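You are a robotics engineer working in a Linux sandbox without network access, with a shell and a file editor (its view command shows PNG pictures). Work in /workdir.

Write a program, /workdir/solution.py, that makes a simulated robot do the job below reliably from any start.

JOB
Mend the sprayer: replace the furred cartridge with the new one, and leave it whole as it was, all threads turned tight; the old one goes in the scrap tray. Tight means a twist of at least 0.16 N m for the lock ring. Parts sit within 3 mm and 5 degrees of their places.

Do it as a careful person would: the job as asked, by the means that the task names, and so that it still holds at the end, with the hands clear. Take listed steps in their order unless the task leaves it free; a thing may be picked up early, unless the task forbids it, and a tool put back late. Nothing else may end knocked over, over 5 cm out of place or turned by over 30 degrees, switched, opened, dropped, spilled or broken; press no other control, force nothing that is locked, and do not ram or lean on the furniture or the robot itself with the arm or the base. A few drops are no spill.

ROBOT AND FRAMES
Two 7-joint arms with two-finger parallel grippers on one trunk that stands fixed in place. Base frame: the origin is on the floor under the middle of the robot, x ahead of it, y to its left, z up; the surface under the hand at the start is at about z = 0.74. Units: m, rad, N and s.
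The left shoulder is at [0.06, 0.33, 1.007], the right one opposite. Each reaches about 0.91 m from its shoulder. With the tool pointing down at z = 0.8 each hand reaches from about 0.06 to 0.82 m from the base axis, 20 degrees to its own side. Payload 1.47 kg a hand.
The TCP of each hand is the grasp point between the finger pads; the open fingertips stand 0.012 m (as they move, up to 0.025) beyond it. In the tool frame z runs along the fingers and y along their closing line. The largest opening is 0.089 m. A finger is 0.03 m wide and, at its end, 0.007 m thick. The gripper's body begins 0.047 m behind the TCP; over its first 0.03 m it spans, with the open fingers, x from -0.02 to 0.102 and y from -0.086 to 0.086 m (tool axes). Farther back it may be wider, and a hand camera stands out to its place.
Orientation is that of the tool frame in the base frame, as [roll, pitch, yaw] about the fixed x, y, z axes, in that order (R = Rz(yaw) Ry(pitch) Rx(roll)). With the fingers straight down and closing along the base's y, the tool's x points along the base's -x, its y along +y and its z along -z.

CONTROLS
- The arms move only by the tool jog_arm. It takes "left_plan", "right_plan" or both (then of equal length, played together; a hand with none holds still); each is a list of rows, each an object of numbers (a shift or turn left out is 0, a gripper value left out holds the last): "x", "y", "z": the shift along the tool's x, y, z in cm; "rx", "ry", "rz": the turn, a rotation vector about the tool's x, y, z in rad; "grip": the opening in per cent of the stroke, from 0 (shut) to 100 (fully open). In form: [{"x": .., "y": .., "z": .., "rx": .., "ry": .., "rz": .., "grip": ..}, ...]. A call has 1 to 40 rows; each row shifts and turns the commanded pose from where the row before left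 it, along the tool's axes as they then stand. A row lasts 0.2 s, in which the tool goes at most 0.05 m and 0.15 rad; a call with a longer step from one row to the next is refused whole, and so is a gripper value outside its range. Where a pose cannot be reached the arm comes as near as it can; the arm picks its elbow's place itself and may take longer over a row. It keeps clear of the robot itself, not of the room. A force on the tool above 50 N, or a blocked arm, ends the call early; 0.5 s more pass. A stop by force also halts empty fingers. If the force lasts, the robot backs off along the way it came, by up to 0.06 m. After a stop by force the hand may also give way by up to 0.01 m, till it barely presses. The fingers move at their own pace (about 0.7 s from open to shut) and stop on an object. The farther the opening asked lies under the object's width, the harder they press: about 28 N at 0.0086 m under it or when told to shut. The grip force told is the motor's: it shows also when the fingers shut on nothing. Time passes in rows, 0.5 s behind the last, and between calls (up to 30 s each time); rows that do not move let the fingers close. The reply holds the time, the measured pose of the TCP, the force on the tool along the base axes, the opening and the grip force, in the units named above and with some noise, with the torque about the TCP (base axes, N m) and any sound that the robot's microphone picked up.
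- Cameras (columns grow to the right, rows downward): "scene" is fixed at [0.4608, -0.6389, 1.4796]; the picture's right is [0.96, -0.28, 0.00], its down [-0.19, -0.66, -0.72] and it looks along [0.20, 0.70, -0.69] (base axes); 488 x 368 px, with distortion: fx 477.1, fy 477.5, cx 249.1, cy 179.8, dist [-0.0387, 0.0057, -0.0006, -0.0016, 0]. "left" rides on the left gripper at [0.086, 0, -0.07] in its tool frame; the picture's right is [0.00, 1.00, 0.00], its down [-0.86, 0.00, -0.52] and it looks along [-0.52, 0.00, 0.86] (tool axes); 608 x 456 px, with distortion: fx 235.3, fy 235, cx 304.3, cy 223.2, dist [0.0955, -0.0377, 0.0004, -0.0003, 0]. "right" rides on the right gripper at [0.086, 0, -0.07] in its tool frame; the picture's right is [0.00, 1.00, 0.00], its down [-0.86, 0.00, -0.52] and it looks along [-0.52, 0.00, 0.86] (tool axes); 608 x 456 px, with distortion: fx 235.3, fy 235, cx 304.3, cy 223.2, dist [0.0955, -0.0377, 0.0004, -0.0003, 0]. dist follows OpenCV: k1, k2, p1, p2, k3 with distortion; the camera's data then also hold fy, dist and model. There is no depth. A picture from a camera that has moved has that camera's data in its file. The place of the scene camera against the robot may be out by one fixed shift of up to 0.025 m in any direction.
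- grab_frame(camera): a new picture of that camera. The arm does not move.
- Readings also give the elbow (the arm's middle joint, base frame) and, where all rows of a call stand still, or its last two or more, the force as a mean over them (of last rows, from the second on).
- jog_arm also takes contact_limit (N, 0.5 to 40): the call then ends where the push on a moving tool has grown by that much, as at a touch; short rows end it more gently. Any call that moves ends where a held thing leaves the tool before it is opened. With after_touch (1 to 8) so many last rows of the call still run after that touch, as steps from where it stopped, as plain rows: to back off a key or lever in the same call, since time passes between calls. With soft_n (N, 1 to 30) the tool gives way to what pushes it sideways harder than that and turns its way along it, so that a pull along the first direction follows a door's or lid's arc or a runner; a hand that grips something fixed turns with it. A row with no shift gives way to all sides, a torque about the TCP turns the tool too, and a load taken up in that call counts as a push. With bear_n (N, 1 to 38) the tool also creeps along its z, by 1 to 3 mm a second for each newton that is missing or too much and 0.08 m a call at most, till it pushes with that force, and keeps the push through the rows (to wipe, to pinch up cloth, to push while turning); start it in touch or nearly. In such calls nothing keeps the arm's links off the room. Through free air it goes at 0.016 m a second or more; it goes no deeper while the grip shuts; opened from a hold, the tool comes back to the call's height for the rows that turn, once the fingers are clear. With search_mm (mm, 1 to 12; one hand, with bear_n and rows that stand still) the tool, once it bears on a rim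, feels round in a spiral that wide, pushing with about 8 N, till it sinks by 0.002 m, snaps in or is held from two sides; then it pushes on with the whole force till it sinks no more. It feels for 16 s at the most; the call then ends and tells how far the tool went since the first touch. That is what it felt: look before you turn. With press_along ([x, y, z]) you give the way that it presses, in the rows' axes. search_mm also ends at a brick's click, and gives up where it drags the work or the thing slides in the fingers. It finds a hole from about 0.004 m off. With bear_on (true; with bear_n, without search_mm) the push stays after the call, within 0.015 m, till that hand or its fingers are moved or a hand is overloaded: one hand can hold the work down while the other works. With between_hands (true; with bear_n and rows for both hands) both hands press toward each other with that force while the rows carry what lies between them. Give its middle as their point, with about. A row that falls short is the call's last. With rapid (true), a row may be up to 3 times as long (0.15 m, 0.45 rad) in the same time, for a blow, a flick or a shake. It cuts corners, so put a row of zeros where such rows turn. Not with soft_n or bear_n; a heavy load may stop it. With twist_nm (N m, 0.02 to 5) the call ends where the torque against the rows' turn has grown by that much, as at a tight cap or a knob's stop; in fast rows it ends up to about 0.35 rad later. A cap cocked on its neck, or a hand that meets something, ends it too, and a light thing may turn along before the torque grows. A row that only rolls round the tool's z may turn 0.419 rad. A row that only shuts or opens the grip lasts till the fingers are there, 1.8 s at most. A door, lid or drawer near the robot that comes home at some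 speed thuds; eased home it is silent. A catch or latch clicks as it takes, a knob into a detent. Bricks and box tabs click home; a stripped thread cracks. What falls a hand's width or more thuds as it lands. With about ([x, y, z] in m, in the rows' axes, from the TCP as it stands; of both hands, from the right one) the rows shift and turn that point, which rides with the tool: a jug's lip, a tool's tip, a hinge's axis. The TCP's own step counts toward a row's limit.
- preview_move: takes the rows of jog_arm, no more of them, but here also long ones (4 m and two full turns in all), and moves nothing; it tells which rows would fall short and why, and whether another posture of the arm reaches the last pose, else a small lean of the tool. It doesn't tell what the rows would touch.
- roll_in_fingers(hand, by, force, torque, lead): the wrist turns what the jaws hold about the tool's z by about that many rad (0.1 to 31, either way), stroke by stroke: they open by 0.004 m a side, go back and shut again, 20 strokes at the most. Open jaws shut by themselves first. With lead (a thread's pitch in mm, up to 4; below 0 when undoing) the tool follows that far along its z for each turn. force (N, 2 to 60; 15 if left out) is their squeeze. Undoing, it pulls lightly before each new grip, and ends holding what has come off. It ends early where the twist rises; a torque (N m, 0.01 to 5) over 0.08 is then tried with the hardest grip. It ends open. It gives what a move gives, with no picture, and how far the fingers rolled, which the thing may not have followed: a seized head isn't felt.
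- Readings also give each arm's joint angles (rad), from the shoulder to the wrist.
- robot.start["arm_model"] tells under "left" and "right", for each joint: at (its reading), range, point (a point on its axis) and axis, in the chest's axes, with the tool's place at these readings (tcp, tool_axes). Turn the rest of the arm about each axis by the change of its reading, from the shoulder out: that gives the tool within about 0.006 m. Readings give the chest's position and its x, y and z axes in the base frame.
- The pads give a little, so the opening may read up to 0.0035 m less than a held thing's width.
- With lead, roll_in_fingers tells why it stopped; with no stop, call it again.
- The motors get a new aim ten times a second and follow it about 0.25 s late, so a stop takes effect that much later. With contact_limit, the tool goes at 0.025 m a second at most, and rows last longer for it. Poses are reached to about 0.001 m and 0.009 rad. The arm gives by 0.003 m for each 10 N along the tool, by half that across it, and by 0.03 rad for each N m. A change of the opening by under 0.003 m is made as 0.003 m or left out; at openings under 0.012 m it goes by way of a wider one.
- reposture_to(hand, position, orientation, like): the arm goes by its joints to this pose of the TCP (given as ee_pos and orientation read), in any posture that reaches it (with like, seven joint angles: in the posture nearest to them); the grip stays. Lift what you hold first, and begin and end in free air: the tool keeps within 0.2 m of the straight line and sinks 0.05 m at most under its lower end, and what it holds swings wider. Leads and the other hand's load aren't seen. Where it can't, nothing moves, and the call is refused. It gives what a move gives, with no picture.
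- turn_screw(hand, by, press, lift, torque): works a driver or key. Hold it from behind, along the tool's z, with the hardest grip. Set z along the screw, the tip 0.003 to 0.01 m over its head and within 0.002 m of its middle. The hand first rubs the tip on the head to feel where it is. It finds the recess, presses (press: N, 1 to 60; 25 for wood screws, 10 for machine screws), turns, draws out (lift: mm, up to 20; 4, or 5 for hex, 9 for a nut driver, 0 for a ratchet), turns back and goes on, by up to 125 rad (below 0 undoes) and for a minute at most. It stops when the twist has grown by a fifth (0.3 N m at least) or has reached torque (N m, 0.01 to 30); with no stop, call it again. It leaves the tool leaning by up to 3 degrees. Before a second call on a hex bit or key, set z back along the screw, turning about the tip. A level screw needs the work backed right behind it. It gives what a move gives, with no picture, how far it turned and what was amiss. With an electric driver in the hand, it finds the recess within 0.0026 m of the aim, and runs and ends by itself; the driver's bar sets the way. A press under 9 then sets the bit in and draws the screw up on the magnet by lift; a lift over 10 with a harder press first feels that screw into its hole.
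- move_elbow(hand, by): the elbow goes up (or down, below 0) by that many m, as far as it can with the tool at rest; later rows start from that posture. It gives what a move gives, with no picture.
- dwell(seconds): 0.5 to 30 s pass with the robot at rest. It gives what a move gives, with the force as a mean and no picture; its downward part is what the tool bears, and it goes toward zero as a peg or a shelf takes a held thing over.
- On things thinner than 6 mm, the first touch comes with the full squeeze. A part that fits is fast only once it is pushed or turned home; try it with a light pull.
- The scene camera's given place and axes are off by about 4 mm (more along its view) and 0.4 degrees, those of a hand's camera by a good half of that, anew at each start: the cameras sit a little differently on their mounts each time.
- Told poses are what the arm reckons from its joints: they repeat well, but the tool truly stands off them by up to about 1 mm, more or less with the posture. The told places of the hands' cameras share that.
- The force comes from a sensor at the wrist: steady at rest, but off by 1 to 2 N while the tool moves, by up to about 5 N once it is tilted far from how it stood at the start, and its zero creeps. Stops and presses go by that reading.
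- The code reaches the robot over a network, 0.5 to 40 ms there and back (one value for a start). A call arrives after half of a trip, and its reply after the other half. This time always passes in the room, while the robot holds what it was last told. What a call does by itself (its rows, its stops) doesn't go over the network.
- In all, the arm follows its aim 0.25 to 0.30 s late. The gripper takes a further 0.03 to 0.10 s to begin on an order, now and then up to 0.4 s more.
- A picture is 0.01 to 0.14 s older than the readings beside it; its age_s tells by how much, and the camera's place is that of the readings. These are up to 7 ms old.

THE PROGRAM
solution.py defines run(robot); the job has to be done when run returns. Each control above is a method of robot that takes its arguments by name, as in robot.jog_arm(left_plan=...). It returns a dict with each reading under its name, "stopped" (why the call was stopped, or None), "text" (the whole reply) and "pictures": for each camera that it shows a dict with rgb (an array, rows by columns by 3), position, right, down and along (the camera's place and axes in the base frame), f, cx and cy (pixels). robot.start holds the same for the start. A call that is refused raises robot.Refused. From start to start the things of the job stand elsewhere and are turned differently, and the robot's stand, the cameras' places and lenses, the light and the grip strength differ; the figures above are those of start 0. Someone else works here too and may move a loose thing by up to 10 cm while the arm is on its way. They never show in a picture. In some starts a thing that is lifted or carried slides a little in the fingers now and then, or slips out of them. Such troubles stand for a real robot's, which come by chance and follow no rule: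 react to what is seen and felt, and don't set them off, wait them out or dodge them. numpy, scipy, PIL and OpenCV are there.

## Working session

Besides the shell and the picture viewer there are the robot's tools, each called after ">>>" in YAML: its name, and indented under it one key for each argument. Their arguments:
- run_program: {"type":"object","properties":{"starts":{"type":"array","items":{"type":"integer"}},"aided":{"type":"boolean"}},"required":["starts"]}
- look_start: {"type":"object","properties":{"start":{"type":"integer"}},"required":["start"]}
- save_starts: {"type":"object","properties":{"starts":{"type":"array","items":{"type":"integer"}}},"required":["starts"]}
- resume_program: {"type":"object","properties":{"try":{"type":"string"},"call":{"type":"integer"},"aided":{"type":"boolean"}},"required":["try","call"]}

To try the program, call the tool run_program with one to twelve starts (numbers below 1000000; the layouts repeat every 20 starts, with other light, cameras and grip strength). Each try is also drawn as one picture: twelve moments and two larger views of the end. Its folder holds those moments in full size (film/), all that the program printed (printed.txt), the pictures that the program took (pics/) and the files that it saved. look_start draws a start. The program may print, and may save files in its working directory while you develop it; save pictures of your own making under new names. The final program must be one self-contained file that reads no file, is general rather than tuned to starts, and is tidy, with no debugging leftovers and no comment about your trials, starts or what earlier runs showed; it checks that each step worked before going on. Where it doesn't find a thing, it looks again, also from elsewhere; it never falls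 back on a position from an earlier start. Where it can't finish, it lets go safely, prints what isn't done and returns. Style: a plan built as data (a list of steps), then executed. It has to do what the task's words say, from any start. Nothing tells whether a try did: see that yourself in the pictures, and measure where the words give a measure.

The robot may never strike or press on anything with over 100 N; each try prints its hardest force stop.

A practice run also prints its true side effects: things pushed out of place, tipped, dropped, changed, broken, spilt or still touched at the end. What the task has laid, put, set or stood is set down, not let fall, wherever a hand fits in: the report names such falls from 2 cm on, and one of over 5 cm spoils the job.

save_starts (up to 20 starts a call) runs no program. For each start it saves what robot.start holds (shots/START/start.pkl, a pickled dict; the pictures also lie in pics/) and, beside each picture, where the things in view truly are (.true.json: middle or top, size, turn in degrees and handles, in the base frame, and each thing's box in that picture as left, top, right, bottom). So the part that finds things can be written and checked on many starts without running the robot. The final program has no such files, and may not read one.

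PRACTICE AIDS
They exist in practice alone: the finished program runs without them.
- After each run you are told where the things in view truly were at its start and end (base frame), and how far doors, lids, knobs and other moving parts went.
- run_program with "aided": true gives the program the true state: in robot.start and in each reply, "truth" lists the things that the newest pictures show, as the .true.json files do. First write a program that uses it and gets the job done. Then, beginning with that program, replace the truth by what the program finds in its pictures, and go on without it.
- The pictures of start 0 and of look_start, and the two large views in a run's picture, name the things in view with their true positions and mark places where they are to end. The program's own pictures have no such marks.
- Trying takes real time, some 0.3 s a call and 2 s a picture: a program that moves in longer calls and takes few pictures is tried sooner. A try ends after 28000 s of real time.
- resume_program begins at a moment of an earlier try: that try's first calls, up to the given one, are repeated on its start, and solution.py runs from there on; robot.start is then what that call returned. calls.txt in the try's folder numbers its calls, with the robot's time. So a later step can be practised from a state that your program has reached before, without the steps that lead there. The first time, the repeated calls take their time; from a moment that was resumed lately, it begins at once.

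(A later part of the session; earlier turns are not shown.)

>>> run_program:
  starts: [2,3,4,6,8,9,14,15]
  aided: true

```text
start 2: the program ran to its end; ended at 980 s after 658 calls; force stops 0; side effects: none; picture: runs/020_start2/film.png
truly, at the start (base frame, m): new cartridge middle [0.516, 0.374, 0.764], turned -81.0 degrees; spray rose middle [0.57, 0.18, 0.84], turned -90.0 degrees; lock ring middle [0.57, 0.18, 0.827], turned -90.0 degrees; rubber bumper middle [0.57, 0.18, 0.84], turned -90.0 degrees; spray scrap top [0.59, -0.06, 0.744], turned -90.0 degrees; scrap tray middle [0.59, -0.06, 0.755], turned -90.0 degrees
truly, at the end (base frame, m): spray rose middle [0.57, 0.18, 0.84], turned -179.0 degrees; lock ring middle [0.57, 0.18, 0.827], turned 23.0 degrees; rubber bumper middle [0.57, 0.18, 0.84], turned -18.0 degrees; furred cartridge middle [0.564, -0.052, 0.753], turned 61.0 degrees; spray scrap top [0.573, -0.05, 0.744], turned -86.0 degrees; white parts tray middle [0.568, 0.463, 0.746], turned -81.0 degrees
 106.2
 108.2
 110.0
 110.0
 110.0
 120.1
 127.4
 127.4
 148.4
 167.8
 186.9
 207.1
 216.5
 216.5
 220.8
 220.8
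 232.1
 234.7
 236.5
 236.5
 244.3
 245.1
 255.8
 255.8
 264.1
 264.1
 274.5
 277.0
 278.9
 278.9
 282.1
 283.3
 284.1
 295.1
 306.7
 315.8
 321.5
 321.5
 328.1
 328.1
 334.2
 337.8
 339.6
 339.6
 348.4
 356.7
 356.7
 370.4
 370.4
 381.9
 383.6
 385.5
 385.5
 390.3
 391.1
 407.1
 407.1
 422.2
 424.2
 424.2
 433.9
 441.8
 453.0
 453.0
 463.0
 463.0
 474.2
 476.2
 481.3
 486.5
 493.8
 493.8
 498.9
 498.9
 507.9
 513.1
 524.2
 524.2
 530.7
 535.9
 535.9
 545.6
 549.0
 554.4
 558.1
 566.2
 566.2
 571.1
 571.1
 583.6
 585.6
 590.2
 591.4
 592.2
 603.4
 603.4
 609.9
 614.4
 614.4
 624.9
 627.5
 627.5
 635.9
 643.2
 643.2
 654.6
 657.1
 662.4
 665.4
 673.5
 673.5
 682.6
 682.6
 693.4
 696.0
 700.5
 705.4
 711.5
 711.5
 738.2
 757.3
 778.2
 791.8
 792.8
 801.9
 807.8
 807.8
 816.3
 816.3
 826.3
 828.3
 834.9
 835.7
 844.5
 851.4
 862.5
 871.8
 877.2
 877.2
 890.0
 894.2
 894.2
 906.7
 910.7
 916.2
 916.2
 923.3
 932.6
 932.6
 941.6
 943.6
 949.6
 952.7
 959.4
 959.4
 967.0
 970.0
 975.6
 975.6
 980.2
The sprayer is mended.
 980.2
 980.2

start 3: the program ran to its end; ended at 729 s after 494 calls; force stops 0; side effects: none; picture: runs/020_start3/film.png
truly, at the start (base frame, m): new cartridge middle [0.52, 0.203, 0.764], turned -84.0 degrees; spray rose middle [0.62, 0.08, 0.84], turned -90.0 degrees; lock ring middle [0.62, 0.08, 0.827], turned -90.0 degrees; rubber bumper middle [0.62, 0.08, 0.84], turned -90.0 degrees; spray scrap top [0.64, -0.16, 0.744], turned -90.0 degrees; scrap tray middle [0.64, -0.16, 0.755], turned -90.0 degrees; white parts tray middle [0.577, 0.289, 0.746], turned -84.0 degrees
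truly, at the end (base frame, m): new cartridge middle [0.62, 0.08, 0.818], turned -100.0 degrees; swirl ring middle [0.557, 0.124, 0.75], turned -23.0 degrees; spray rose middle [0.527, 0.066, 0.75], turned -93.0 degrees; lock ring middle [0.632, 0.245, 0.762], turned -151.0 degrees; rubber bumper middle [0.513, 0.017, 0.752], turned -82.0 degrees; furred cartridge middle [0.641, -0.16, 0.753], turned 106.0 degrees; spray scrap top [0.64, -0.16, 0.744], turned -90.0 degrees; white parts tray middle [0.577, 0.288, 0.746], turned -84.0 degrees; scrap tray middle [0.64, -0.16, 0.755], turned -90.0 degrees; sprayer leaflet middle [0.936, -0.051, 0.873], turned -90.0 degrees
 100.4
 100.4
 100.4
 104.5
 105.6
 116.7
 116.7
 135.7
 154.1
 172.9
 190.8
 199.4
 199.4
 207.5
 207.5
 214.6
 218.6
 220.6
 220.6
 228.6
 234.9
 234.9
 244.3
 244.3
 255.3
 257.8
 259.6
 259.6
 265.0
 265.8
 275.1
 275.1
 281.5
 281.5
 288.8
 290.7
 292.5
 292.5
 297.8
 298.5
 307.9
 313.2
 323.3
 331.2
 338.4
 338.4
 344.8
 353.6
 360.8
 360.8
 370.0
 376.1
 387.6
 389.4
 391.2
 391.2
 397.7
 398.5
 412.2
 418.9
 418.9
 427.0
 433.4
 447.9
 449.9
 449.9
 458.2
 471.6
 471.6
 478.9
 484.2
 484.2
 492.7
 494.4
 499.6
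 503.1
 511.9
 511.9
 522.9
 522.9
 529.0
 536.8
 549.6
 549.6
 560.2
 566.7
 566.7
 572.6
 583.7
 583.7
 592.9
 592.9
 605.4
 605.4
 611.0
 621.6
 621.6
 632.5
 632.5
 643.8
 643.8
 649.8
 660.5
 660.5
 670.7
 670.7
 681.2
 681.2
 686.4
 695.7
 695.7
 704.2
 704.2
 714.7
 714.7
 720.0
Stopped: too many tries.  Not done: fit the swirl ring; fit the spray rose; fit the lock r
 720.0
 725.8

start 4: the program ran to its end; ended at 1114 s after 738 calls; force stops 0; side effects: none; picture: runs/020_start4/film.png
truly, at the start (base frame, m): new cartridge middle [0.54, 0.255, 0.764], turned -71.0 degrees; spray rose middle [0.57, 0.13, 0.84], turned -90.0 degrees; lock ring middle [0.57, 0.13, 0.827], turned -90.0 degrees; rubber bumper middle [0.57, 0.13, 0.84], turned -90.0 degrees; spray scrap top [0.59, -0.11, 0.744], turned -90.0 degrees; white parts tray middle [0.576, 0.352, 0.746], turned -71.0 degrees; scrap tray middle [0.59, -0.11, 0.755], turned -90.0 degrees
truly, at the end (base frame, m): spray rose middle [0.57, 0.13, 0.84], turned -55.0 degrees; lock ring middle [0.57, 0.13, 0.827], turned 24.0 degrees; rubber bumper middle [0.57, 0.13, 0.84], turned -86.0 degrees; furred cartridge middle [0.592, -0.108, 0.764], turned -107.0 degrees; spray scrap top [0.59, -0.11, 0.744], turned -90.0 degrees; white parts tray middle [0.58, 0.353, 0.746], turned -70.0 degrees
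 101.0
 101.0
 101.0
 110.1
 118.4
 118.4
 138.7
 157.8
 176.9
 196.5
 205.9
 205.9
 210.1
 210.1
 221.5
 225.7
 227.5
 227.5
 236.7
 244.1
 244.1
 252.5
 252.5
 262.9
 266.2
 268.1
 268.1
 276.4
 277.2
 287.3
 295.2
 306.8
 316.7
 323.6
 323.6
 330.7
 330.7
 336.6
 339.2
 341.1
 341.1
 348.1
 348.8
 358.6
 358.6
 369.8
 369.8
 380.2
 382.2
 384.1
 384.1
 392.8
 404.3
 404.3
 413.1
 413.1
 422.1
 424.0
 430.1
 430.9
 440.3
 452.2
 460.8
 467.3
 467.3
 479.7
 483.3
 483.3
 494.1
 501.7
 501.7
 510.5
 513.3
 518.3
 522.0
 529.3
 529.3
 535.6
 535.6
 541.3
 549.2
 563.0
 568.9
 580.4
 586.9
 586.9
 592.6
 599.7
 612.9
 612.9
 623.2
 630.5
 630.5
 636.5
 644.4
 658.2
 658.2
 668.2
 674.7
 674.7
 680.2
 688.9
 700.7
 705.1
 705.1
 715.1
 722.3
 728.1
 728.1
 735.1
 740.7
 740.7
 750.9
 752.9
 758.3
 762.1
 769.7
 769.7
 775.5
 775.5
 786.2
 788.7
 793.8
 796.8
 805.0
 805.0
 815.4
 815.4
 826.9
 829.4
 835.5
 836.3
 846.9
 846.9
 854.5
 863.5
 863.5
 874.7
 878.8
 878.8
 885.2
 893.9
 893.9
 904.6
 906.9
 911.5
 916.5
 924.7
 924.7
 942.4
 962.9
 985.0
1000.1
1001.1
1010.1
1016.0
1016.0
1024.5
1024.5
1034.9
1036.7
1041.2
1042.0
1051.8
1051.8
1057.7
1066.1
1066.1
1075.6
1077.6
1081.8
1085.6
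1093.1
1093.1
1101.4
1102.7
1110.7
1110.7
1114.3
The sprayer is mended.
1114.3
1114.3

start 6: the program ran to its end; ended at 768 s after 529 calls; force stops 3, the hardest at 50 N; side effects: none; picture: runs/020_start6/film.png
truly, at the start (base frame, m): new cartridge middle [0.549, 0.204, 0.764], turned -109.0 degrees; spray rose middle [0.62, 0.03, 0.84], turned -90.0 degrees; lock ring middle [0.62, 0.03, 0.827], turned -90.0 degrees; rubber bumper middle [0.62, 0.03, 0.84], turned -90.0 degrees; spray scrap top [0.64, -0.21, 0.744], turned -90.0 degrees; white parts tray middle [0.637, 0.258, 0.746], turned -109.0 degrees
truly, at the end (base frame, m): new cartridge middle [0.62, 0.03, 0.818], turned -124.0 degrees; swirl ring middle [0.687, 0.09, 0.754], turned -154.0 degrees; spray rose middle [0.608, 0.1, 0.75], turned 79.0 degrees; lock ring middle [0.466, 0.059, 0.758], turned -167.0 degrees; rubber bumper middle [0.484, -0.031, 0.752], turned -102.0 degrees; furred cartridge middle [0.642, -0.209, 0.753], turned -78.0 degrees; spray scrap top [0.64, -0.21, 0.744], turned -90.0 degrees; sprayer leaflet middle [0.905, 0.069, 0.873], turned -90.0 degrees; white parts tray middle [0.637, 0.261, 0.746], turned -108.0 degrees; scrap tray middle [0.64, -0.21, 0.755], turned -90.0 degrees
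 106.8
 113.3
 113.3
 133.6
 152.1
 171.4
 190.5
 198.9
 198.9
 203.2
 203.2
 212.2
 216.2
 217.9
 217.9
 227.1
 233.3
 233.3
 240.4
 240.4
 250.4
 254.3
 256.1
 256.1
 259.9
 261.1
 261.8
 271.8
 284.2
 293.6
 299.6
 299.6
 307.9
 307.9
 314.7
 317.3
 319.1
 319.1
 324.5
 325.2
 333.6
 343.6
 351.6
 357.2
 357.2
 363.6
 372.5
 378.6
 378.6
 388.9
 396.3
 407.2
 409.1
 411.9
 411.9
 418.2
 419.0
 432.4
 439.5
 447.2
 459.6
 472.1
 472.1
 483.6
 485.3
 485.3
 492.7
 503.7
 503.7
 509.9
 516.1
 516.1
 526.9
 528.8
 533.6
 537.3
 545.8
 545.8
 555.4
 555.4
 565.1
 565.1
 567.5
 567.5
 568.4
 569.8
 574.7
 576.0
 578.0
 578.0
 578.0
 582.3
 583.5
 585.0
 586.3
 587.6
 590.1
 590.1
 590.1
 591.0
 592.0
 592.0
 593.0
 593.9
 593.9
 594.6
 596.0
 600.9
 602.2
 603.4
 603.4
 603.4
 606.9
 608.1
 609.6
 610.9
 611.7
 613.9
 613.9
 613.9
 614.8
 616.4
 620.8
 622.8
 624.1
 626.1
 626.1
 626.1
 629.4
 630.5
 632.0
 632.8
 635.0
 635.0
 635.0
 636.0
 637.5
 642.0
 643.9
 645.9
 647.2
 647.2
 647.2
 650.5
 651.7
 653.2
 655.5
 655.5
 655.5
 656.4
 658.8
 663.2
 664.4
 665.6
 666.8
 666.8
 666.8
 670.1
 671.2
 672.8
 673.5
 674.3
 676.5
 676.5
 676.5
 678.1
 679.6
 684.1
 685.4
 686.7
 687.9
 687.9
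 687.9
 691.3
 692.2
 693.8
 694.5
 696.7
 696.7
 696.7
 697.6
 699.2
 703.6
 704.9
 706.1
 707.3
 707.3
 707.3
 710.6
 711.8
 713.3
 715.7
 715.7
 715.7
 716.7
 718.4
 722.8
 724.0
 725.3
 726.5
 726.5
 726.5
 729.8
 731.0
 732.5
 733.3
 734.0
 736.1
 736.1
 736.1
 737.0
 738.6
 743.0
 744.2
 745.4
 747.5
 747.5
 747.5
 751.6
 752.8
 754.4
 755.1
 757.6
 757.6
 757.6
 758.6
 760.1
Stopped: too many tries.  Not done: fit the swirl ring; fit the spray rose; fit the lock r
 760.1
 764.6
 764.6

start 8: the program ran to its end; ended at 582 s after 390 calls; force stops 0; side effects: spray swirl is still touched; picture: runs/020_start8/film.png
truly, at the start (base frame, m): new cartridge middle [0.417, 0.209, 0.764], turned -110.0 degrees; spray rose middle [0.57, 0.03, 0.84], turned -90.0 degrees; lock ring middle [0.57, 0.03, 0.827], turned -90.0 degrees; rubber bumper middle [0.57, 0.03, 0.84], turned -90.0 degrees; spray scrap top [0.59, -0.21, 0.744], turned -90.0 degrees; white parts tray middle [0.505, 0.263, 0.746], turned -110.0 degrees; scrap tray middle [0.59, -0.21, 0.755], turned -90.0 degrees
truly, at the end (base frame, m): new cartridge middle [0.57, 0.03, 0.818], turned -7.0 degrees; swirl ring middle [0.17, -0.18, 0.753], turned 180.0 degrees; spray rose middle [0.418, 0.041, 0.75], turned -99.0 degrees; lock ring middle [0.532, 0.195, 0.762], turned -146.0 degrees; rubber bumper middle [0.451, -0.031, 0.752], turned -103.0 degrees; furred cartridge middle [0.588, -0.21, 0.764], turned -112.0 degrees; spray scrap top [0.59, -0.21, 0.744], turned -90.0 degrees; white parts tray middle [0.505, 0.262, 0.746], turned -110.0 degrees; scrap tray middle [0.59, -0.21, 0.755], turned -90.0 degrees
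 100.2
 100.2
 100.2
 106.5
 107.3
 117.7
 117.7
 137.7
 156.9
 176.1
 194.2
 202.8
 202.8
 206.9
 206.9
 214.9
 218.7
 220.5
 220.5
 228.8
 235.4
 235.4
 242.8
 242.8
 253.3
 256.9
 258.8
 258.8
 265.5
 266.3
 276.3
 276.3
 283.6
 283.6
 289.6
 291.6
 293.4
 293.4
 302.1
 309.4
 309.4
 314.9
 325.3
 332.3
 332.3
 342.4
 349.0
 359.6
 361.3
 363.1
 363.1
 371.6
 382.7
 382.7
 389.2
 395.9
 395.9
 406.9
 409.6
 415.5
 416.3
 426.1
 426.1
 433.1
 439.3
 451.5
 454.2
 454.2
 463.8
 470.3
 477.3
 477.3
 488.0
 490.0
 495.2
 498.7
 506.8
 506.8
 512.5
 512.5
 521.9
 524.4
 530.2
 531.3
 532.1
 541.8
 552.2
 567.1
Stopped: the swirl ring is nowhere to be seen.  Not done: fit the swirl ring; fit the spra
 575.3
 579.0

start 9: the program ran to its end; ended at 515 s after 353 calls; force stops 0; side effects: spray new is still touched; picture: runs/020_start9/film.png
truly, at the start (base frame, m): new cartridge middle [0.545, 0.18, 0.764], turned -90.0 degrees; spray rose middle [0.57, -0.02, 0.84], turned -90.0 degrees; lock ring middle [0.57, -0.02, 0.827], turned -90.0 degrees; rubber bumper middle [0.57, -0.02, 0.84], turned -90.0 degrees; spray scrap top [0.59, -0.26, 0.744], turned -90.0 degrees; scrap tray middle [0.59, -0.26, 0.755], turned -90.0 degrees; white parts tray middle [0.61, 0.26, 0.746], turned -90.0 degrees
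truly, at the end (base frame, m): new cartridge middle [0.559, 0.107, 0.749], turned 105.0 degrees; swirl ring middle [0.452, -0.054, 0.75], turned -100.0 degrees; spray rose middle [0.473, -0.124, 0.75], turned -103.0 degrees; lock ring middle [0.451, 0.06, 0.758], turned -159.0 degrees; rubber bumper middle [0.393, 0.01, 0.752], turned -103.0 degrees; furred cartridge middle [0.59, -0.262, 0.764], turned -116.0 degrees; spray scrap top [0.59, -0.26, 0.744], turned -90.0 degrees; white parts tray middle [0.61, 0.261, 0.746], turned -90.0 degrees; scrap tray middle [0.59, -0.26, 0.755], turned -90.0 degrees; sprayer leaflet middle [0.869, -0.109, 0.873], turned -88.0 degrees
 105.1
 111.6
 111.6
 131.5
 151.0
 171.1
 190.3
 198.8
 198.8
 202.8
 202.8
 210.0
 214.0
 215.8
 215.8
 224.7
 230.7
 230.7
 238.1
 238.1
 244.2
 248.1
 249.9
 249.9
 257.2
 258.0
 268.2
 268.2
 275.9
 275.9
 282.6
 284.6
 286.4
 286.4
 293.6
 294.4
 303.9
 309.6
 319.6
 328.3
 336.4
 336.4
 342.4
 350.3
 357.0
 357.0
 366.2
 371.7
 383.9
 387.3
 389.1
 389.1
 397.6
 408.2
 408.2
 414.6
 420.1
 420.1
 428.5
 431.2
 437.5
 438.7
 439.5
 449.6
 462.1
 470.9
 478.2
 478.2
 488.5
 488.5
 500.9
 500.9
 513.3
 515.2
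Stopped: there is no room to set down the new cartridge.  Not done: fit the new cartridge;
 515.2
 515.2
xy(robot))
         ~~~~^^^^^^^^^^^^^^^
  File "solution.py", line 1222, in run
    job.recover()
    ~~~~~~~~~~~^^
  File "solution.py", line 1168, in recover
    self.park_load()
    ~~~~~~~~~~~~~~^^
  File "solution.py", line 1310, in g
    return park(s)
  File "solution.py", line 949, in park_load
    self.set_down(*self.free_spot(self.hand, np.clip(tilt, MIN_TILT, MAX_TILT) * (abs(tilt) > 0.05), within))
                   ~~~~~~~~~~~~~~^^^^^^^^^^^^^^^^^^^^^^^^^^^^^^^^^^^^^^^^^^^^^^^^^^^^^^^^^^^^^^^^^^^^^^^^^^^
  File "solution.py", line 799, in free_spot
    raise GiveUp(f"there is no room to set down the {part.name}")
<run_path>.GiveUp: there is no room to set down the new cartridge

 515.2

start 14: the program ran to its end; ended at 936 s after 634 calls; force stops 0; side effects: none; picture: runs/020_start14/film.png
truly, at the start (base frame, m): new cartridge middle [0.479, 0.184, 0.764], turned -92.0 degrees; spray rose middle [0.62, 0.03, 0.84], turned -90.0 degrees; lock ring middle [0.62, 0.03, 0.827], turned -90.0 degrees; rubber bumper middle [0.62, 0.03, 0.84], turned -90.0 degrees; spray scrap top [0.64, -0.21, 0.744], turned -90.0 degrees; scrap tray middle [0.64, -0.21, 0.755], turned -90.0 degrees; white parts tray middle [0.548, 0.262, 0.746], turned -92.0 degrees
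truly, at the end (base frame, m): 
 103.0
 103.8
 113.2
 113.2
 133.5
 152.6
 171.8
 191.1
 199.7
 199.7
 204.4
 204.4
 211.8
 214.1
 215.9
 215.9
 224.3
 230.9
 230.9
 239.4
 239.4
 251.0
 255.1
 257.0
 257.0
 265.4
 274.5
 274.5
 282.9
 282.9
 290.7
 294.8
 296.6
 296.6
 303.0
 303.8
 313.8
 313.8
 320.2
 330.5
 337.6
 337.6
 348.2
 355.2
 367.6
 371.1
 373.1
 373.1
 381.6
 393.2
 393.2
 400.8
 406.9
 406.9
 415.6
 417.4
 423.0
 423.8
 434.6
 434.6
 449.7
 453.1
 453.1
 462.7
 470.3
 470.3
 479.9
 481.7
 486.9
 490.6
 498.7
 498.7
 509.1
 515.0
 526.1
 535.8
 541.6
 547.2
 547.2
 557.0
 561.2
 561.2
 567.4
 568.2
 578.3
 578.3
 585.0
 596.0
 596.0
 608.3
 610.3
 615.3
 618.9
 627.4
 627.4
 633.3
 633.3
 643.8
 646.4
 652.9
 653.7
 663.5
 671.6
 683.4
 694.1
 700.2
 700.2
 708.1
 713.6
 713.6
 723.5
 726.0
 732.0
 735.9
 744.9
 744.9
 753.9
 753.9
 765.8
 769.1
 773.8
 780.2
 787.6
 787.6
 807.9
 828.8
 851.2
 865.6
 866.8
 875.7
 881.6
 881.6
 886.4
 886.4
 895.8
 897.5
 901.8
 905.6
 913.5
 913.5
 921.9
 923.1
 931.1
 931.1
 936.3
The sprayer is mended.
 936.3
 936.3

start 15: the program ran to its end; ended at 712 s after 458 calls; force stops 0; side effects: none; picture: runs/020_start15/film.png
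truly, at the start (base frame, m): new cartridge middle [0.445, 0.202, 0.764], turned -103.0 degrees; spray rose middle [0.57, 0.03, 0.84], turned -90.0 degrees; lock ring middle [0.57, 0.03, 0.827], turned -90.0 degrees; rubber bumper middle [0.57, 0.03, 0.84], turned -90.0 degrees; spray scrap top [0.59, -0.21, 0.744], turned -90.0 degrees; scrap tray middle [0.59, -0.21, 0.755], turned -90.0 degrees; white parts tray middle [0.526, 0.266, 0.746], turned -103.0 degrees
truly, at the end (base frame, m): new cartridge middle [0.57, 0.099, 0.749], turned 65.0 degrees; swirl ring middle [0.525, -0.047, 0.75], turned -102.0 degrees; spray rose middle [0.41, 0.065, 0.75], turned -97.0 degrees; lock ring middle [0.58, 0.22, 0.762], turned 135.0 degrees; rubber bumper middle [0.445, -0.029, 0.752], turned -103.0 degrees; furred cartridge middle [0.589, -0.209, 0.764], turned -114.0 degrees; spray scrap top [0.59, -0.21, 0.744], turned -90.0 degrees; white parts tray middle [0.527, 0.265, 0.746], turned -102.0 degrees; scrap tray middle [0.59, -0.21, 0.755], turned -90.0 degrees; sprayer leaflet middle [0.857, -0.084, 0.873], turned -82.0 degrees
 101.3
 101.3
 101.3
 110.2
 118.0
 118.0
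 137.8
 156.2
 174.9
 193.1
 201.5
 201.5
 205.6
 205.6
 216.7
 219.8
 221.7
 221.7
 226.1
 227.5
 228.2
 239.0
 246.4
 257.9
 267.8
 274.0
 274.0
 281.2
 281.2
 291.0
 295.6
 297.3
 297.3
 305.5
 312.6
 312.6
 320.4
 320.4
 328.5
 330.8
 332.6
 332.6
 338.0
 338.7
 348.5
 348.5
 355.0
 363.4
 370.1
 370.1
 380.7
 387.1
 399.8
 401.7
 403.4
 403.4
 411.9
 422.8
 422.8
 429.7
 435.7
 435.7
 445.1
 446.7
 453.9
 454.6
 464.2
 470.8
 482.3
 491.3
 497.2
 497.2
 508.5
 508.5
 521.3
 521.3
 535.2
 535.2
 547.7
 547.7
 558.4
 558.4
 570.7
 570.7
 582.1
 582.1
 594.8
 594.8
 605.6
 605.6
 618.5
 618.5
 630.5
 630.5
 643.2
 643.2
 653.6
 653.6
 666.1
 666.1
 676.8
 676.8
 690.1
 690.1
 701.3
 701.3
Stopped: too many tries.  Not done: fit the new cartridge; fit the swirl ring; fit the spr
 703.8
 708.2
```

```bash
cd /workdir; cat dev/wrap.py; cat dev/faults.py; cat dev/cfg.py; cat dev/build.sh; wc -l src/*.py; ls runs | tail -20
```

```text
# ---- development wrapper
import pickle, time, traceback, sys
np.set_printoptions(precision=4, suppress=True, linewidth=200)
_log=open('dev.txt','w'); _LOG=[]; _T={}; _now=[0]
def _p(*a): print('%6.1f'%_now[0],*a,file=_log,flush=True)
_print=print
def print(*a,**k):
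    if not str(a[0]).startswith('  '): _print(str(a[0])[:90])
    if 'file' not in k: _p('PRINT',*a)
def _true(name):
    t=_T.get(name); return None if t is None else (np.array(t.get('centre',t.get('top'))),t.get('tilt'))
class _Proxy:
    def __init__(s,r): s.r=r; s.start=r.start; s.Refused=r.Refused; s.n=0
    def jog_arm(s,**k):
        r=s.r.jog_arm(**k); s.n+=1; _now[0]=r['t']; side='left' if 'left_plan' in k else 'right'
        extra=[l for l in r['text'].split('\n') if not l.startswith(('left_','right_','chest','t:')) and 'joints allow' not in l and 'as much as was asked' not in l]
        if extra: _p('#%d'%s.n,side[0],r[side+'_ee_pos'],'F',r[side+'_contact_force'],'w',r[side+'_width'],[e[:130] for e in extra])
        s.last=r
        return r
    def dwell(s,**k): s.n+=1; return s.r.dwell(**k)
    def reposture_to(s,**k):
        r=s.r.reposture_to(**k); s.n+=1; s.last=r; _now[0]=r['t']; _p('swing',k['hand'][0],r[k['hand']+'_ee_pos'],r[k['hand']+'_joint angles'],r['stopped']); return r
    def grab_frame(s,camera):
        r=s.r.grab_frame(camera=camera); s.n+=1; pc=r['pictures'][camera]
        _T.clear(); _T.update({t['name']:t for t in r.get('truth') or []})
        f='d%03d.png'%len(_LOG); cv2.imwrite(f,pc['rgb'][:,:,::-1]); h=_J[0].hands[camera=='right']
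        _LOG.append(dict(tag=sys._getframe(2).f_code.co_name,name=_step[0],side=camera,file=f,cam={k:v for k,v in pc.items() if k!='rgb'},p=h.position,R=h.rotation,w=h.width,truth=dict(_T),mount=h.mount,n=s.n))
        pickle.dump(_LOG,open('log.pkl','wb'))
        return r
_J=[None]; _step=['']
def _spy(cls,name,after=None,before=None):
    f=getattr(cls,name)
    def g(self,*a,**k):
        if before: before(self,*a,**k)
        r=f(self,*a,**k)
        if after: after(self,r,*a,**k)
        return r
    g.__name__=name; setattr(cls,name,g)
def _err(part,c):
    t=_true(part.name); return 'unseen' if t is None else 'err %s tilt %s'%(np.round((c-t[0])*1000,1),t[1])
_spy(Job,'__init__',after=lambda s,r,*a:_J.__setitem__(0,s))
_spy(Job,'carry_out',before=lambda s,st,part:(_step.__setitem__(0,describe(st,part)),_p('==',describe(st,part),'call',s.hands[0].robot.n,'cpu %.0f'%time.process_time(),*[np.round(getattr(s.hands[0].robot,'last',s.hands[0].robot.start)[k+'_joint angles'],1) for k in ('left','right')])))
_spy(Job,'inspect',after=lambda s,r,part,spot,*a:_p('inspect',len(_LOG)-1,s.hand.side[0],part.name,spot[:2],*((r.centre,'lean %.0f score %.2f'%(np.degrees(lean(r.axis)),r.score),_err(part,r.centre)) if r else ('NONE',_true(part.name)))))
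_spy(Hand,"check_load",after=lambda s,r,*a:_p('load',len(_LOG)-1,np.round(s.load.centre*1000,1),np.round(s.load.axis,2),'w',s.width,'score %.2f'%r,_err(s.load.part,s.held_pose()[0])))
_spy(Job,'pick',before=lambda s,part,pose,g,*a:_p('pick',g.hand.side[0],g.point,'tilt %.2f roll %.2f'%(g.tilt,wrap(np.arctan2(g.rotation[1,0],g.rotation[0,0])-g.hand.heading(g.point)))))
_spy(Job,'set_down',before=lambda s,spot,R:_p('set_down',spot,'tilt %.2f'%lean(-R[:,2])))
_spy(Hand,'feel',after=lambda s,r,h,f:_p('feel',f,'short %.1f'%((s.position[2]-h)*1000),r))
_spy(Job,'turn_ring',after=lambda s,r,*a,**k:_p('stroke',a,r))
_spy(Job,'snug',after=lambda s,r:_p('snug',r,s.hand.roll))
_spy(Job,'take_off',before=None)
_run=run
def run(robot):
    if 'FAULTS' in globals(): FAULTS(robot)
    try: _run(_Proxy(robot))
    except Exception: _p(traceback.format_exc()); _print(traceback.format_exc()[-700:])
    j=_J[0]; _p('head',j.head,'axes',list(j.axis.values()),'mounts',[h.mount for h in j.hands],'plate',j.plate,'tray',j.tray)

# ---- practice only: let go of a part on the way, as a slip would
import zlib
def FAULTS(robot):
    seed=zlib.crc32(np.round(robot.start['left_ee_pos'],3).tobytes()+robot.start['pictures']['scene']['rgb'][::50,::50].tobytes())
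    rnd=np.random.default_rng(seed+SALT)
    todo=[(p,ph) for p,ph in CHOICES]
    rnd.shuffle(todo); todo=todo[:COUNT]
    _p('faults',[(p.name,ph) for p,ph in todo])
    follow=Hand.follow
    def f(s,poses,**o):
        if s.load and sys._getframe(1).f_code.co_name=='carry' and len(poses)>4:
            key=(s.load.part,'in' if _step[0].startswith(('fit','press','tigh')) else 'out')
            if key in todo:
                todo.remove(key); k=int(rnd.integers(1,len(poses)-1))
                follow(s,poses[:k+1]); asked=s.asked
                a,b=poses[k],poses[k+1]; d=100*a[1].T@(b[0]-a[0])*rnd.uniform(0,1)
                if rnd.uniform()<0.5: s.jog([{'ry':float(rnd.uniform(-0.14,0.14)),'rx':float(rnd.uniform(-0.04,0.04))}]*2)
                s.jog([{'x':float(d[0]),'y':float(d[1]),'grip':float(min(100,(s.width+0.012)/STROKE*100))}]*3); s.grip(asked)
                _p('DROP',key[0].name,s.position,'w',s.width)
                s.aim=s.position,s.rotation
                return follow(s,[s.aim,s.aim])
        return follow(s,poses,**o)
    Hand.follow=f
    park=Job.park_load
    def g(s):
        key=(s.hand.load.part,'flip')
        if key in todo: todo.remove(key); s.hand.load=s.hand.load._replace(axis=-s.hand.load.axis); _p('FLIP')
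        return park(s)
    Job.park_load=g
SALT=1; COUNT=5
CHOICES=[(p,ph) for p in (BUMPER,LOCK,ROSE,SWIRL) for ph in ('in','out')]+[(OLD,'out'),(NEW,'in')]
#!/bin/bash
cd /workdir; cat src/a_parts.py src/b_vision.py src/c_hand.py src/d_job.py "$@" > solution.py; python3 -m py_compile solution.py && wc -l solution.py
   97 src/a_parts.py
  280 src/b_vision.py
  236 src/c_hand.py
  611 src/d_job.py
 1224 total
017_start4
017_start5
017_start7
018_start0
018_start2
018_start3
018_start4
018_start5
018_start7
019_start2
019_start3
019_start7
020_start14
020_start15
020_start2
020_start3
020_start4
020_start6
020_start8
020_start9
```

```bash
cd /workdir; cat src/a_parts.py src/c_hand.py
```

```text
"""Mend the sprayer: take its head apart, scrap the furred cartridge, fit the new one, rebuild it.

The job is the list PLAN at the end of this file.  Every part is a solid of revolution, which
is found by fitting its outline to the hand cameras' pictures.  Each step looks before it
grips, checks its result, and starts again from a new look when something has gone amiss.
Units are m, rad and N, in the base frame, unless a name or a comment says otherwise.
"""
from collections import namedtuple

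import cv2
import numpy as np
from scipy.optimize import least_squares
from scipy.spatial.transform import Rotation

UP = np.array([0.0, 0.0, 1.0])
TABLE = 0.74

# Colours as (red - green, blue - green) over the brightest channel; BLACK goes by brightness.
BLUE, ORANGE, GREEN, FUR = (-0.19, 0.45), (0.37, -0.28), (-0.45, -0.36), (0.10, -0.15)
RED, DARK_GREEN, CHROME, BLACK = (0.61, -0.03), (-0.19, -0.02), "chrome", "black"

# seat: the height of the part's foot when it is in its place.  hold: that of the TCP over the foot.
# circles: (kind, radius, height over the foot) in mm.  'end', 'rim', 'step' and 'hole' are edges,
# 'dots' is a ring of bright dots, 'plain' has none, 'wall' and 'face' show the part's colour.
# sides: the cylinder walls, as (radius, from, to) in mm.
Part = namedtuple("Part", "name radius height seat hold colour two_way circles sides")

BUMPER = Part(
    "rubber bumper", 0.0295, 0.024, TABLE + 0.088, 0.024, BLUE, True,
    (("rim", 29.2, 0.3), ("rim", 29.2, 23.7), ("hole", 25, 0.4), ("hole", 25, 23.6),
     ("wall", 29.5, 6), ("wall", 29.5, 18), ("face", 27, 0), ("face", 27, 24)),
    ((29.5, 1, 23),))
LOCK = Part(
    "lock ring", 0.028, 0.037, TABLE + 0.068, 0.025, CHROME, False,
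    (("end", 27.6, 0.5), ("step", 26, 18), ("end", 23.5, 37), ("hole", 16.9, 36.9),
     ("hole", 21.5, 0.3), ("wall", 28, 9), ("face", 21, 37), ("face", 25, 0)),
    ((28, 1, 17), (24.5, 19, 35)))
ROSE = Part(
    "spray rose", 0.0205, 0.020, TABLE + 0.090, 0.026, BLACK, False,
    (("end", 20.05, 0.5), ("end", 15.95, 19.5), ("dots", 11.4, 20.8), ("dots", 5.9, 20.8),
     ("hole", 17.4, 0.3), ("plain", 6, 2), ("wall", 20.5, 6), ("face", 8.6, 20), ("face", 14, 2)),
    ((20.2, 1, 12),))
SWIRL = Part(
    "swirl ring", 0.017, 0.021, TABLE + 0.078, 0.027, ORANGE, True,
    (("rim", 16.4, 0.6), ("rim", 16.1, 20.3), ("hole", 10.2, 0), ("hole", 10.2, 21),
     ("wall", 17, 5), ("wall", 17, 16), ("face", 13.3, 0), ("face", 13.3, 21)),
    ((16.9, 1, 20),))
NEW = Part(
    "new cartridge", 0.009, 0.040, TABLE + 0.058, 0.047, GREEN, True,
    (("rim", 8.3, 0.8), ("rim", 8.6, 39.3), ("step", 9.2, 19.2), ("step", 9.6, 21.5),
     ("wall", 9, 4), ("wall", 9, 15), ("wall", 9, 25), ("wall", 9, 36),
     ("face", 5, 0), ("face", 5, 40)),
    ((8.9, 1, 39),))
OLD = NEW._replace(name="furred cartridge", colour=FUR)
BORE = Part(
    "bore", 0.0205, 0.020, TABLE + 0.058, 0.0, CHROME, False,
    (("end", 19.9, 19.8), ("hole", 9.7, 18.7), ("face", 15, 20)), ())

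Pose = namedtuple("Pose", "centre axis score")


def score_of(pose):
    return pose.score


def turn(rotvec):
    return Rotation.from_rotvec(rotvec).as_matrix()


def unit(v):
    return v / (np.linalg.norm(v, axis=-1, keepdims=True) + 1e-12)


def at(point, z):
    return np.array([point[0], point[1], z])


def apart(a, b):
    """Distance as seen from above."""
    return np.linalg.norm(np.asarray(a)[..., :2] - np.asarray(b)[..., :2], axis=-1)


def lean(axis):
    return np.arccos(np.clip(axis[2], -1, 1))


def level(angle):
    """The horizontal unit vector(s) of that heading."""
    return np.stack([np.cos(angle), np.sin(angle), np.zeros_like(angle)], -1)


def grid(centre, reach, step):
    """A horizontal square of points round centre."""
    line = np.arange(-round(reach / step), round(reach / step) + 1) * step
    x, y = np.meshgrid(line, line, indexing="ij")
    return centre + np.stack([x, y, 0 * x], -1)


# ------------------------------------------------------------------------------------ moving

DOWN = np.diag([-1.0, 1.0, -1.0])
STROKE = 0.0887           # the fingers' full opening
HIGH = TABLE + 0.15       # an empty hand travels and looks at this height
MAX_ROLL = 2.2            # the wrist's range to either side, with a reserve
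MAX_TILT = 1.05           # tilted further, the wrist comes too near the table
MIN_TILT = -0.52          # tilted further the other way, the camera does
AT_EASE = [0.0, -0.6, 0.0, 2.5, 0.0, 1.3, 0.0]     # joint angles far from their ends

# What a hand holds: the part, with its middle and axis in the tool's frame.
Load = namedtuple("Load", "part centre axis")


class Trouble(Exception):
    """Something went amiss that a new look and another try may put right."""


class GiveUp(Exception):
    """The job can't be finished."""


def wrap(angle):
    return (angle + np.pi) % (2 * np.pi) - np.pi


def orientation(heading, tilt):
    """Fingers down and the camera toward heading; tilt swings the fingers that way too."""
    return turn(UP * (heading + np.pi)) @ turn([0, tilt, 0]) @ DOWN


def finger_length(opening):
    """How far the fingertips stand beyond the TCP."""
    return np.interp(opening, [0.02, 0.034, 0.048, 0.059, STROKE], [0.025, 0.0245, 0.0228, 0.0215, 0.012])


def finger_points(opening, side):
    """The corners of one finger and its linkage in the tool's frame."""
    half, tip = opening / 2, finger_length(opening)
    rows = ((tip, half), (tip, half + 0.008), (0, half + 0.015), (-0.02, half), (-0.025, half + 0.035))
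    return np.array([(x, side * y, z) for z, y in rows for x in (-0.015, 0, 0.015)])


def hand_points(opening, load=None):
    """Points on the underside of the gripper, and of what it holds, in the tool's frame."""
    body = [(x, y, -0.047) for x in np.linspace(-0.02, 0.102, 7) for y in np.linspace(-0.086, 0.086, 9)]
    circle = level(np.arange(12) * np.pi / 6)
    points = [finger_points(opening, -1), finger_points(opening, 1), body]
    points += [0.05 * circle - UP * back for back in (0.1, 0.15, 0.2)]
    if load:
        rim = load.part.radius * unit(np.cross(load.axis, circle + [0.01, 0.01, 0.3]))
        points += [load.centre + end * load.part.height * load.axis + rim for end in (-0.5, 0.5)]
    return np.vstack(points)


class Hand:
    """One arm: its readings, the pose that it was last told, its camera and its load."""

    def __init__(self, robot, side):
        self.robot, self.side = robot, side
        model = robot.start["arm_model"][side]
        self.shoulder = np.add(robot.start["chest position"], model["point"][0])
        self.roll_sign = -np.sign(np.dot(model["axis"][6], model["tool_axes"][2]))
        self.mount = np.zeros(6)
        self.load = None
        self.asked = STROKE
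        self.read(robot.start)
        self.aim = self.position, self.rotation

    def read(self, reply):
        def reading(name):
            return np.array(reply[f"{self.side}_{name}"], float)

        self.position = reading("ee_pos")
        self.rotation = Rotation.from_euler("xyz", reading("orientation")).as_matrix()
        self.width = float(reading("width"))
        self.twist = reading("ft_torque")[2]
        self.joints = reading("joint angles")
        self.roll = self.roll_sign * self.joints[6]

    def heading(self, point):
        return np.arctan2(point[1] - self.shoulder[1], point[0] - self.shoulder[0])

    def stance(self, point, tilt=0.0, roll=0.0):
        """The orientation at point with the camera on the far side, where the wrist is at ease."""
        return orientation(self.heading(point), tilt) @ turn(-UP * roll)

    def reaches(self, point, rotation):
        """Whether the wrist's joint stays within the arm's length of the shoulder."""
        wrist = rotation.T @ (point - self.shoulder) - 0.247 * UP
        return 0.25 < np.hypot(np.hypot(wrist[0], wrist[1]) - 0.076, wrist[2]) < 0.634

    def tilt_for(self, point):
        """The least tilt with which the hand gets to point, or infinity."""
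        return next((tilt for tilt in np.arange(8) * 0.1 if self.reaches(point, self.stance(point, tilt))), np.inf)

    def jog(self, rows, **options):
        reply = self.robot.jog_arm(**{self.side + "_plan": rows}, **options)
        self.read(reply)
        return reply

    def line(self, point, rotation, step):
        """Poses from the present aim to this one, turning the way that the wrist's range allows."""
        start, first = self.aim
        yaw = np.arctan2(rotation[1, 1], rotation[0, 1]) - np.arctan2(first[1, 1], first[0, 1])
        roll = self.roll - self.heading(point) + self.heading(start)
        yaw = wrap(roll + yaw) - roll
        rest = Rotation.from_matrix(first.T @ turn(-UP * yaw) @ rotation).as_rotvec()
        count = max(1, np.linalg.norm(point - start) / step, (abs(yaw) + np.linalg.norm(rest)) / 0.14)
        return [(start + (point - start) * t, turn(UP * yaw * t) @ first @ turn(rest * t))
                for t in np.linspace(0, 1, int(np.ceil(count)) + 1)]

    def follow(self, poses, **options):
        """Play poses that begin at the present aim.  Tells whether a touch or a twist stopped them."""
        rows = []
        for (a, before), (b, after) in zip(poses, poses[1:]):
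            step = [*(100 * before.T @ (b - a)), *Rotation.from_matrix(before.T @ after).as_rotvec()]
            rows.append(dict(zip(("x", "y", "z", "rx", "ry", "rz"), map(float, step))))
        for i in range(0, len(rows), 40):
            reply = self.jog(rows[i:i + 40], **options)
            short = "out of reach" in reply["text"]
            if reply["stopped"] or short:
                break
        point, rotation = poses[-1]
        slipped = "left the tool" in (reply["stopped"] or "")
        if slipped:
            self.jog([{"z": 0.0}] * 3)
        if reply["stopped"] or short:
            self.aim = self.position, self.rotation
        elif options:
            self.aim = point, rotation
        else:
            # The rows are relative, so the measured pose keeps the reckoned aim from drifting.
            miss = self.position - point
            twist = Rotation.from_matrix(self.rotation @ rotation.T).as_rotvec()
            self.aim = (point + miss * (1 if np.linalg.norm(miss) > 0.002 else 0.3),
                        turn(twist * (1 if np.linalg.norm(twist) > 0.012 else 0.2)) @ rotation)
        if self.load and self.width < self.asked + 0.003:
            part, self.load = self.load.part, None
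            raise Trouble(f"the {part.name} slipped out of the fingers")
        if short or slipped or (reply["stopped"] and not options):
            raise Trouble(f"the {self.side} hand didn't get there: {reply['stopped'] or 'out of reach'}")
        return bool(reply["stopped"])

    def move(self, point, rotation=None, step=0.035):
        self.follow(self.line(point, self.aim[1] if rotation is None else rotation, step))

    def settle(self, point, rotation=None):
        """Move, and make good what is left over."""
        rotation = self.aim[1] if rotation is None else rotation
        for _ in range(3):
            self.move(point, rotation, 0.02)
            if np.linalg.norm(self.position - point) < 0.0007:
                return

    def feel(self, height, force):
        """Go slowly up or down to height.  Tells whether something resisted with that force."""
        point, rotation = self.aim
        return self.follow(self.line(at(point, height), rotation, 0.003), contact_limit=force)

    def rise(self, height=HIGH):
        """Go straight up, and away from the end of the wrist's range."""
        point, rotation = self.aim
        if point[2] < height - 0.003:
            self.move(at(point, height), turn(UP * (np.clip(self.roll, -2.7, 2.7) - self.roll)) @ rotation, 0.025)

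    def travel(self, point, rotation):
        """Go to a pose over the top of everything."""
        self.rise()
        if point[2] < HIGH:
            self.move(at(point, HIGH), rotation)
        self.move(point, rotation)

    def swing(self, point, rotation):
        """Go through free air to a pose high over the table, in the easiest posture."""
        self.rise(TABLE + 0.25)
        angles = Rotation.from_matrix(rotation).as_euler("xyz")
        self.read(self.robot.reposture_to(hand=self.side, position=point.tolist(), orientation=angles.tolist(), like=AT_EASE))
        self.aim = self.position, self.rotation

    def rest(self):
        point = at(self.shoulder + [0.3, 0.08 * np.sign(self.shoulder[1]), 0], TABLE + 0.26)
        self.swing(point, self.stance(point))

    def grip(self, opening):
        self.asked = min(opening, STROKE)
        self.jog([{"grip": float(100 * self.asked / STROKE)}])

    def release(self, opening):
        self.load = None
        self.grip(opening)
        if np.linalg.norm(self.position - self.aim[0]) > 0.002:
            self.aim = self.position, self.rotation

    def look(self):
        """A new picture, in which the fingers and the gripper's body are marked as hiding the view."""
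        view = View(self.robot.grab_frame(camera=self.side)["pictures"][self.side], self.mount)
        if not self.load:
            body = np.array([(x, y, -0.047) for x in (-0.02, 0.045) for y in (-0.086, 0.086)])
            for solid in (finger_points(self.width, -1), finger_points(self.width, 1), body):
                pixels = view.project(self.position + solid @ self.rotation.T)
                pixels = np.vstack([pixels, [[pixels[-1, 0], len(view.clear)], [pixels[-3, 0], len(view.clear)]]])
                cv2.fillConvexPoly(view.clear, cv2.convexHull(pixels.astype(np.int32)), 0)
            view.clear = cv2.erode(view.clear, np.ones((9, 9)))
        return view

    def look_round(self, spot):
        """Three views of spot: from straight above it, from one side, and with the fingers over it."""
        if abs(self.joints[:6:2]).max() > 2:
            self.rest()
        rotation = self.stance(spot, min(self.tilt_for(at(spot, HIGH)), 0.7))
        if self.width < 0.075:
            self.rise()
            self.grip(STROKE)
        views = []
        for back, aside in ((0.075, 0), (0.04, 0.08), (0, 0)):
            heading = self.heading(spot)
            point = spot - back * level(heading) + aside * np.sign(self.shoulder[1]) * level(heading + np.pi / 2)
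            self.travel(at(point, HIGH), rotation)
            views.append(self.look())
        return views

    def held_pose(self):
        return self.position + self.rotation @ self.load.centre, self.rotation @ self.load.axis

    def check_load(self, slide=0.004):
        """Measure anew where the part sits in the fingers, given how far it may have slid down."""
        part, view = self.load.part, self.look()
        centre, axis = self.held_pose()
        drops = np.arange(-0.004, slide, 0.001)
        centres = centre - UP * drops[:, None]
        scores = rate(part, view, centres, np.broadcast_to(axis, centres.shape), 0.0008) - 3 * abs(drops)
        pose = polish(part, [view], centres[scores.argmax()], axis, (0.0005, 0.0005, 0.002, 0.015))
        self.load = Load(part, self.rotation.T @ (pose.centre - self.position), self.rotation.T @ pose.axis)
        return pose.score
```

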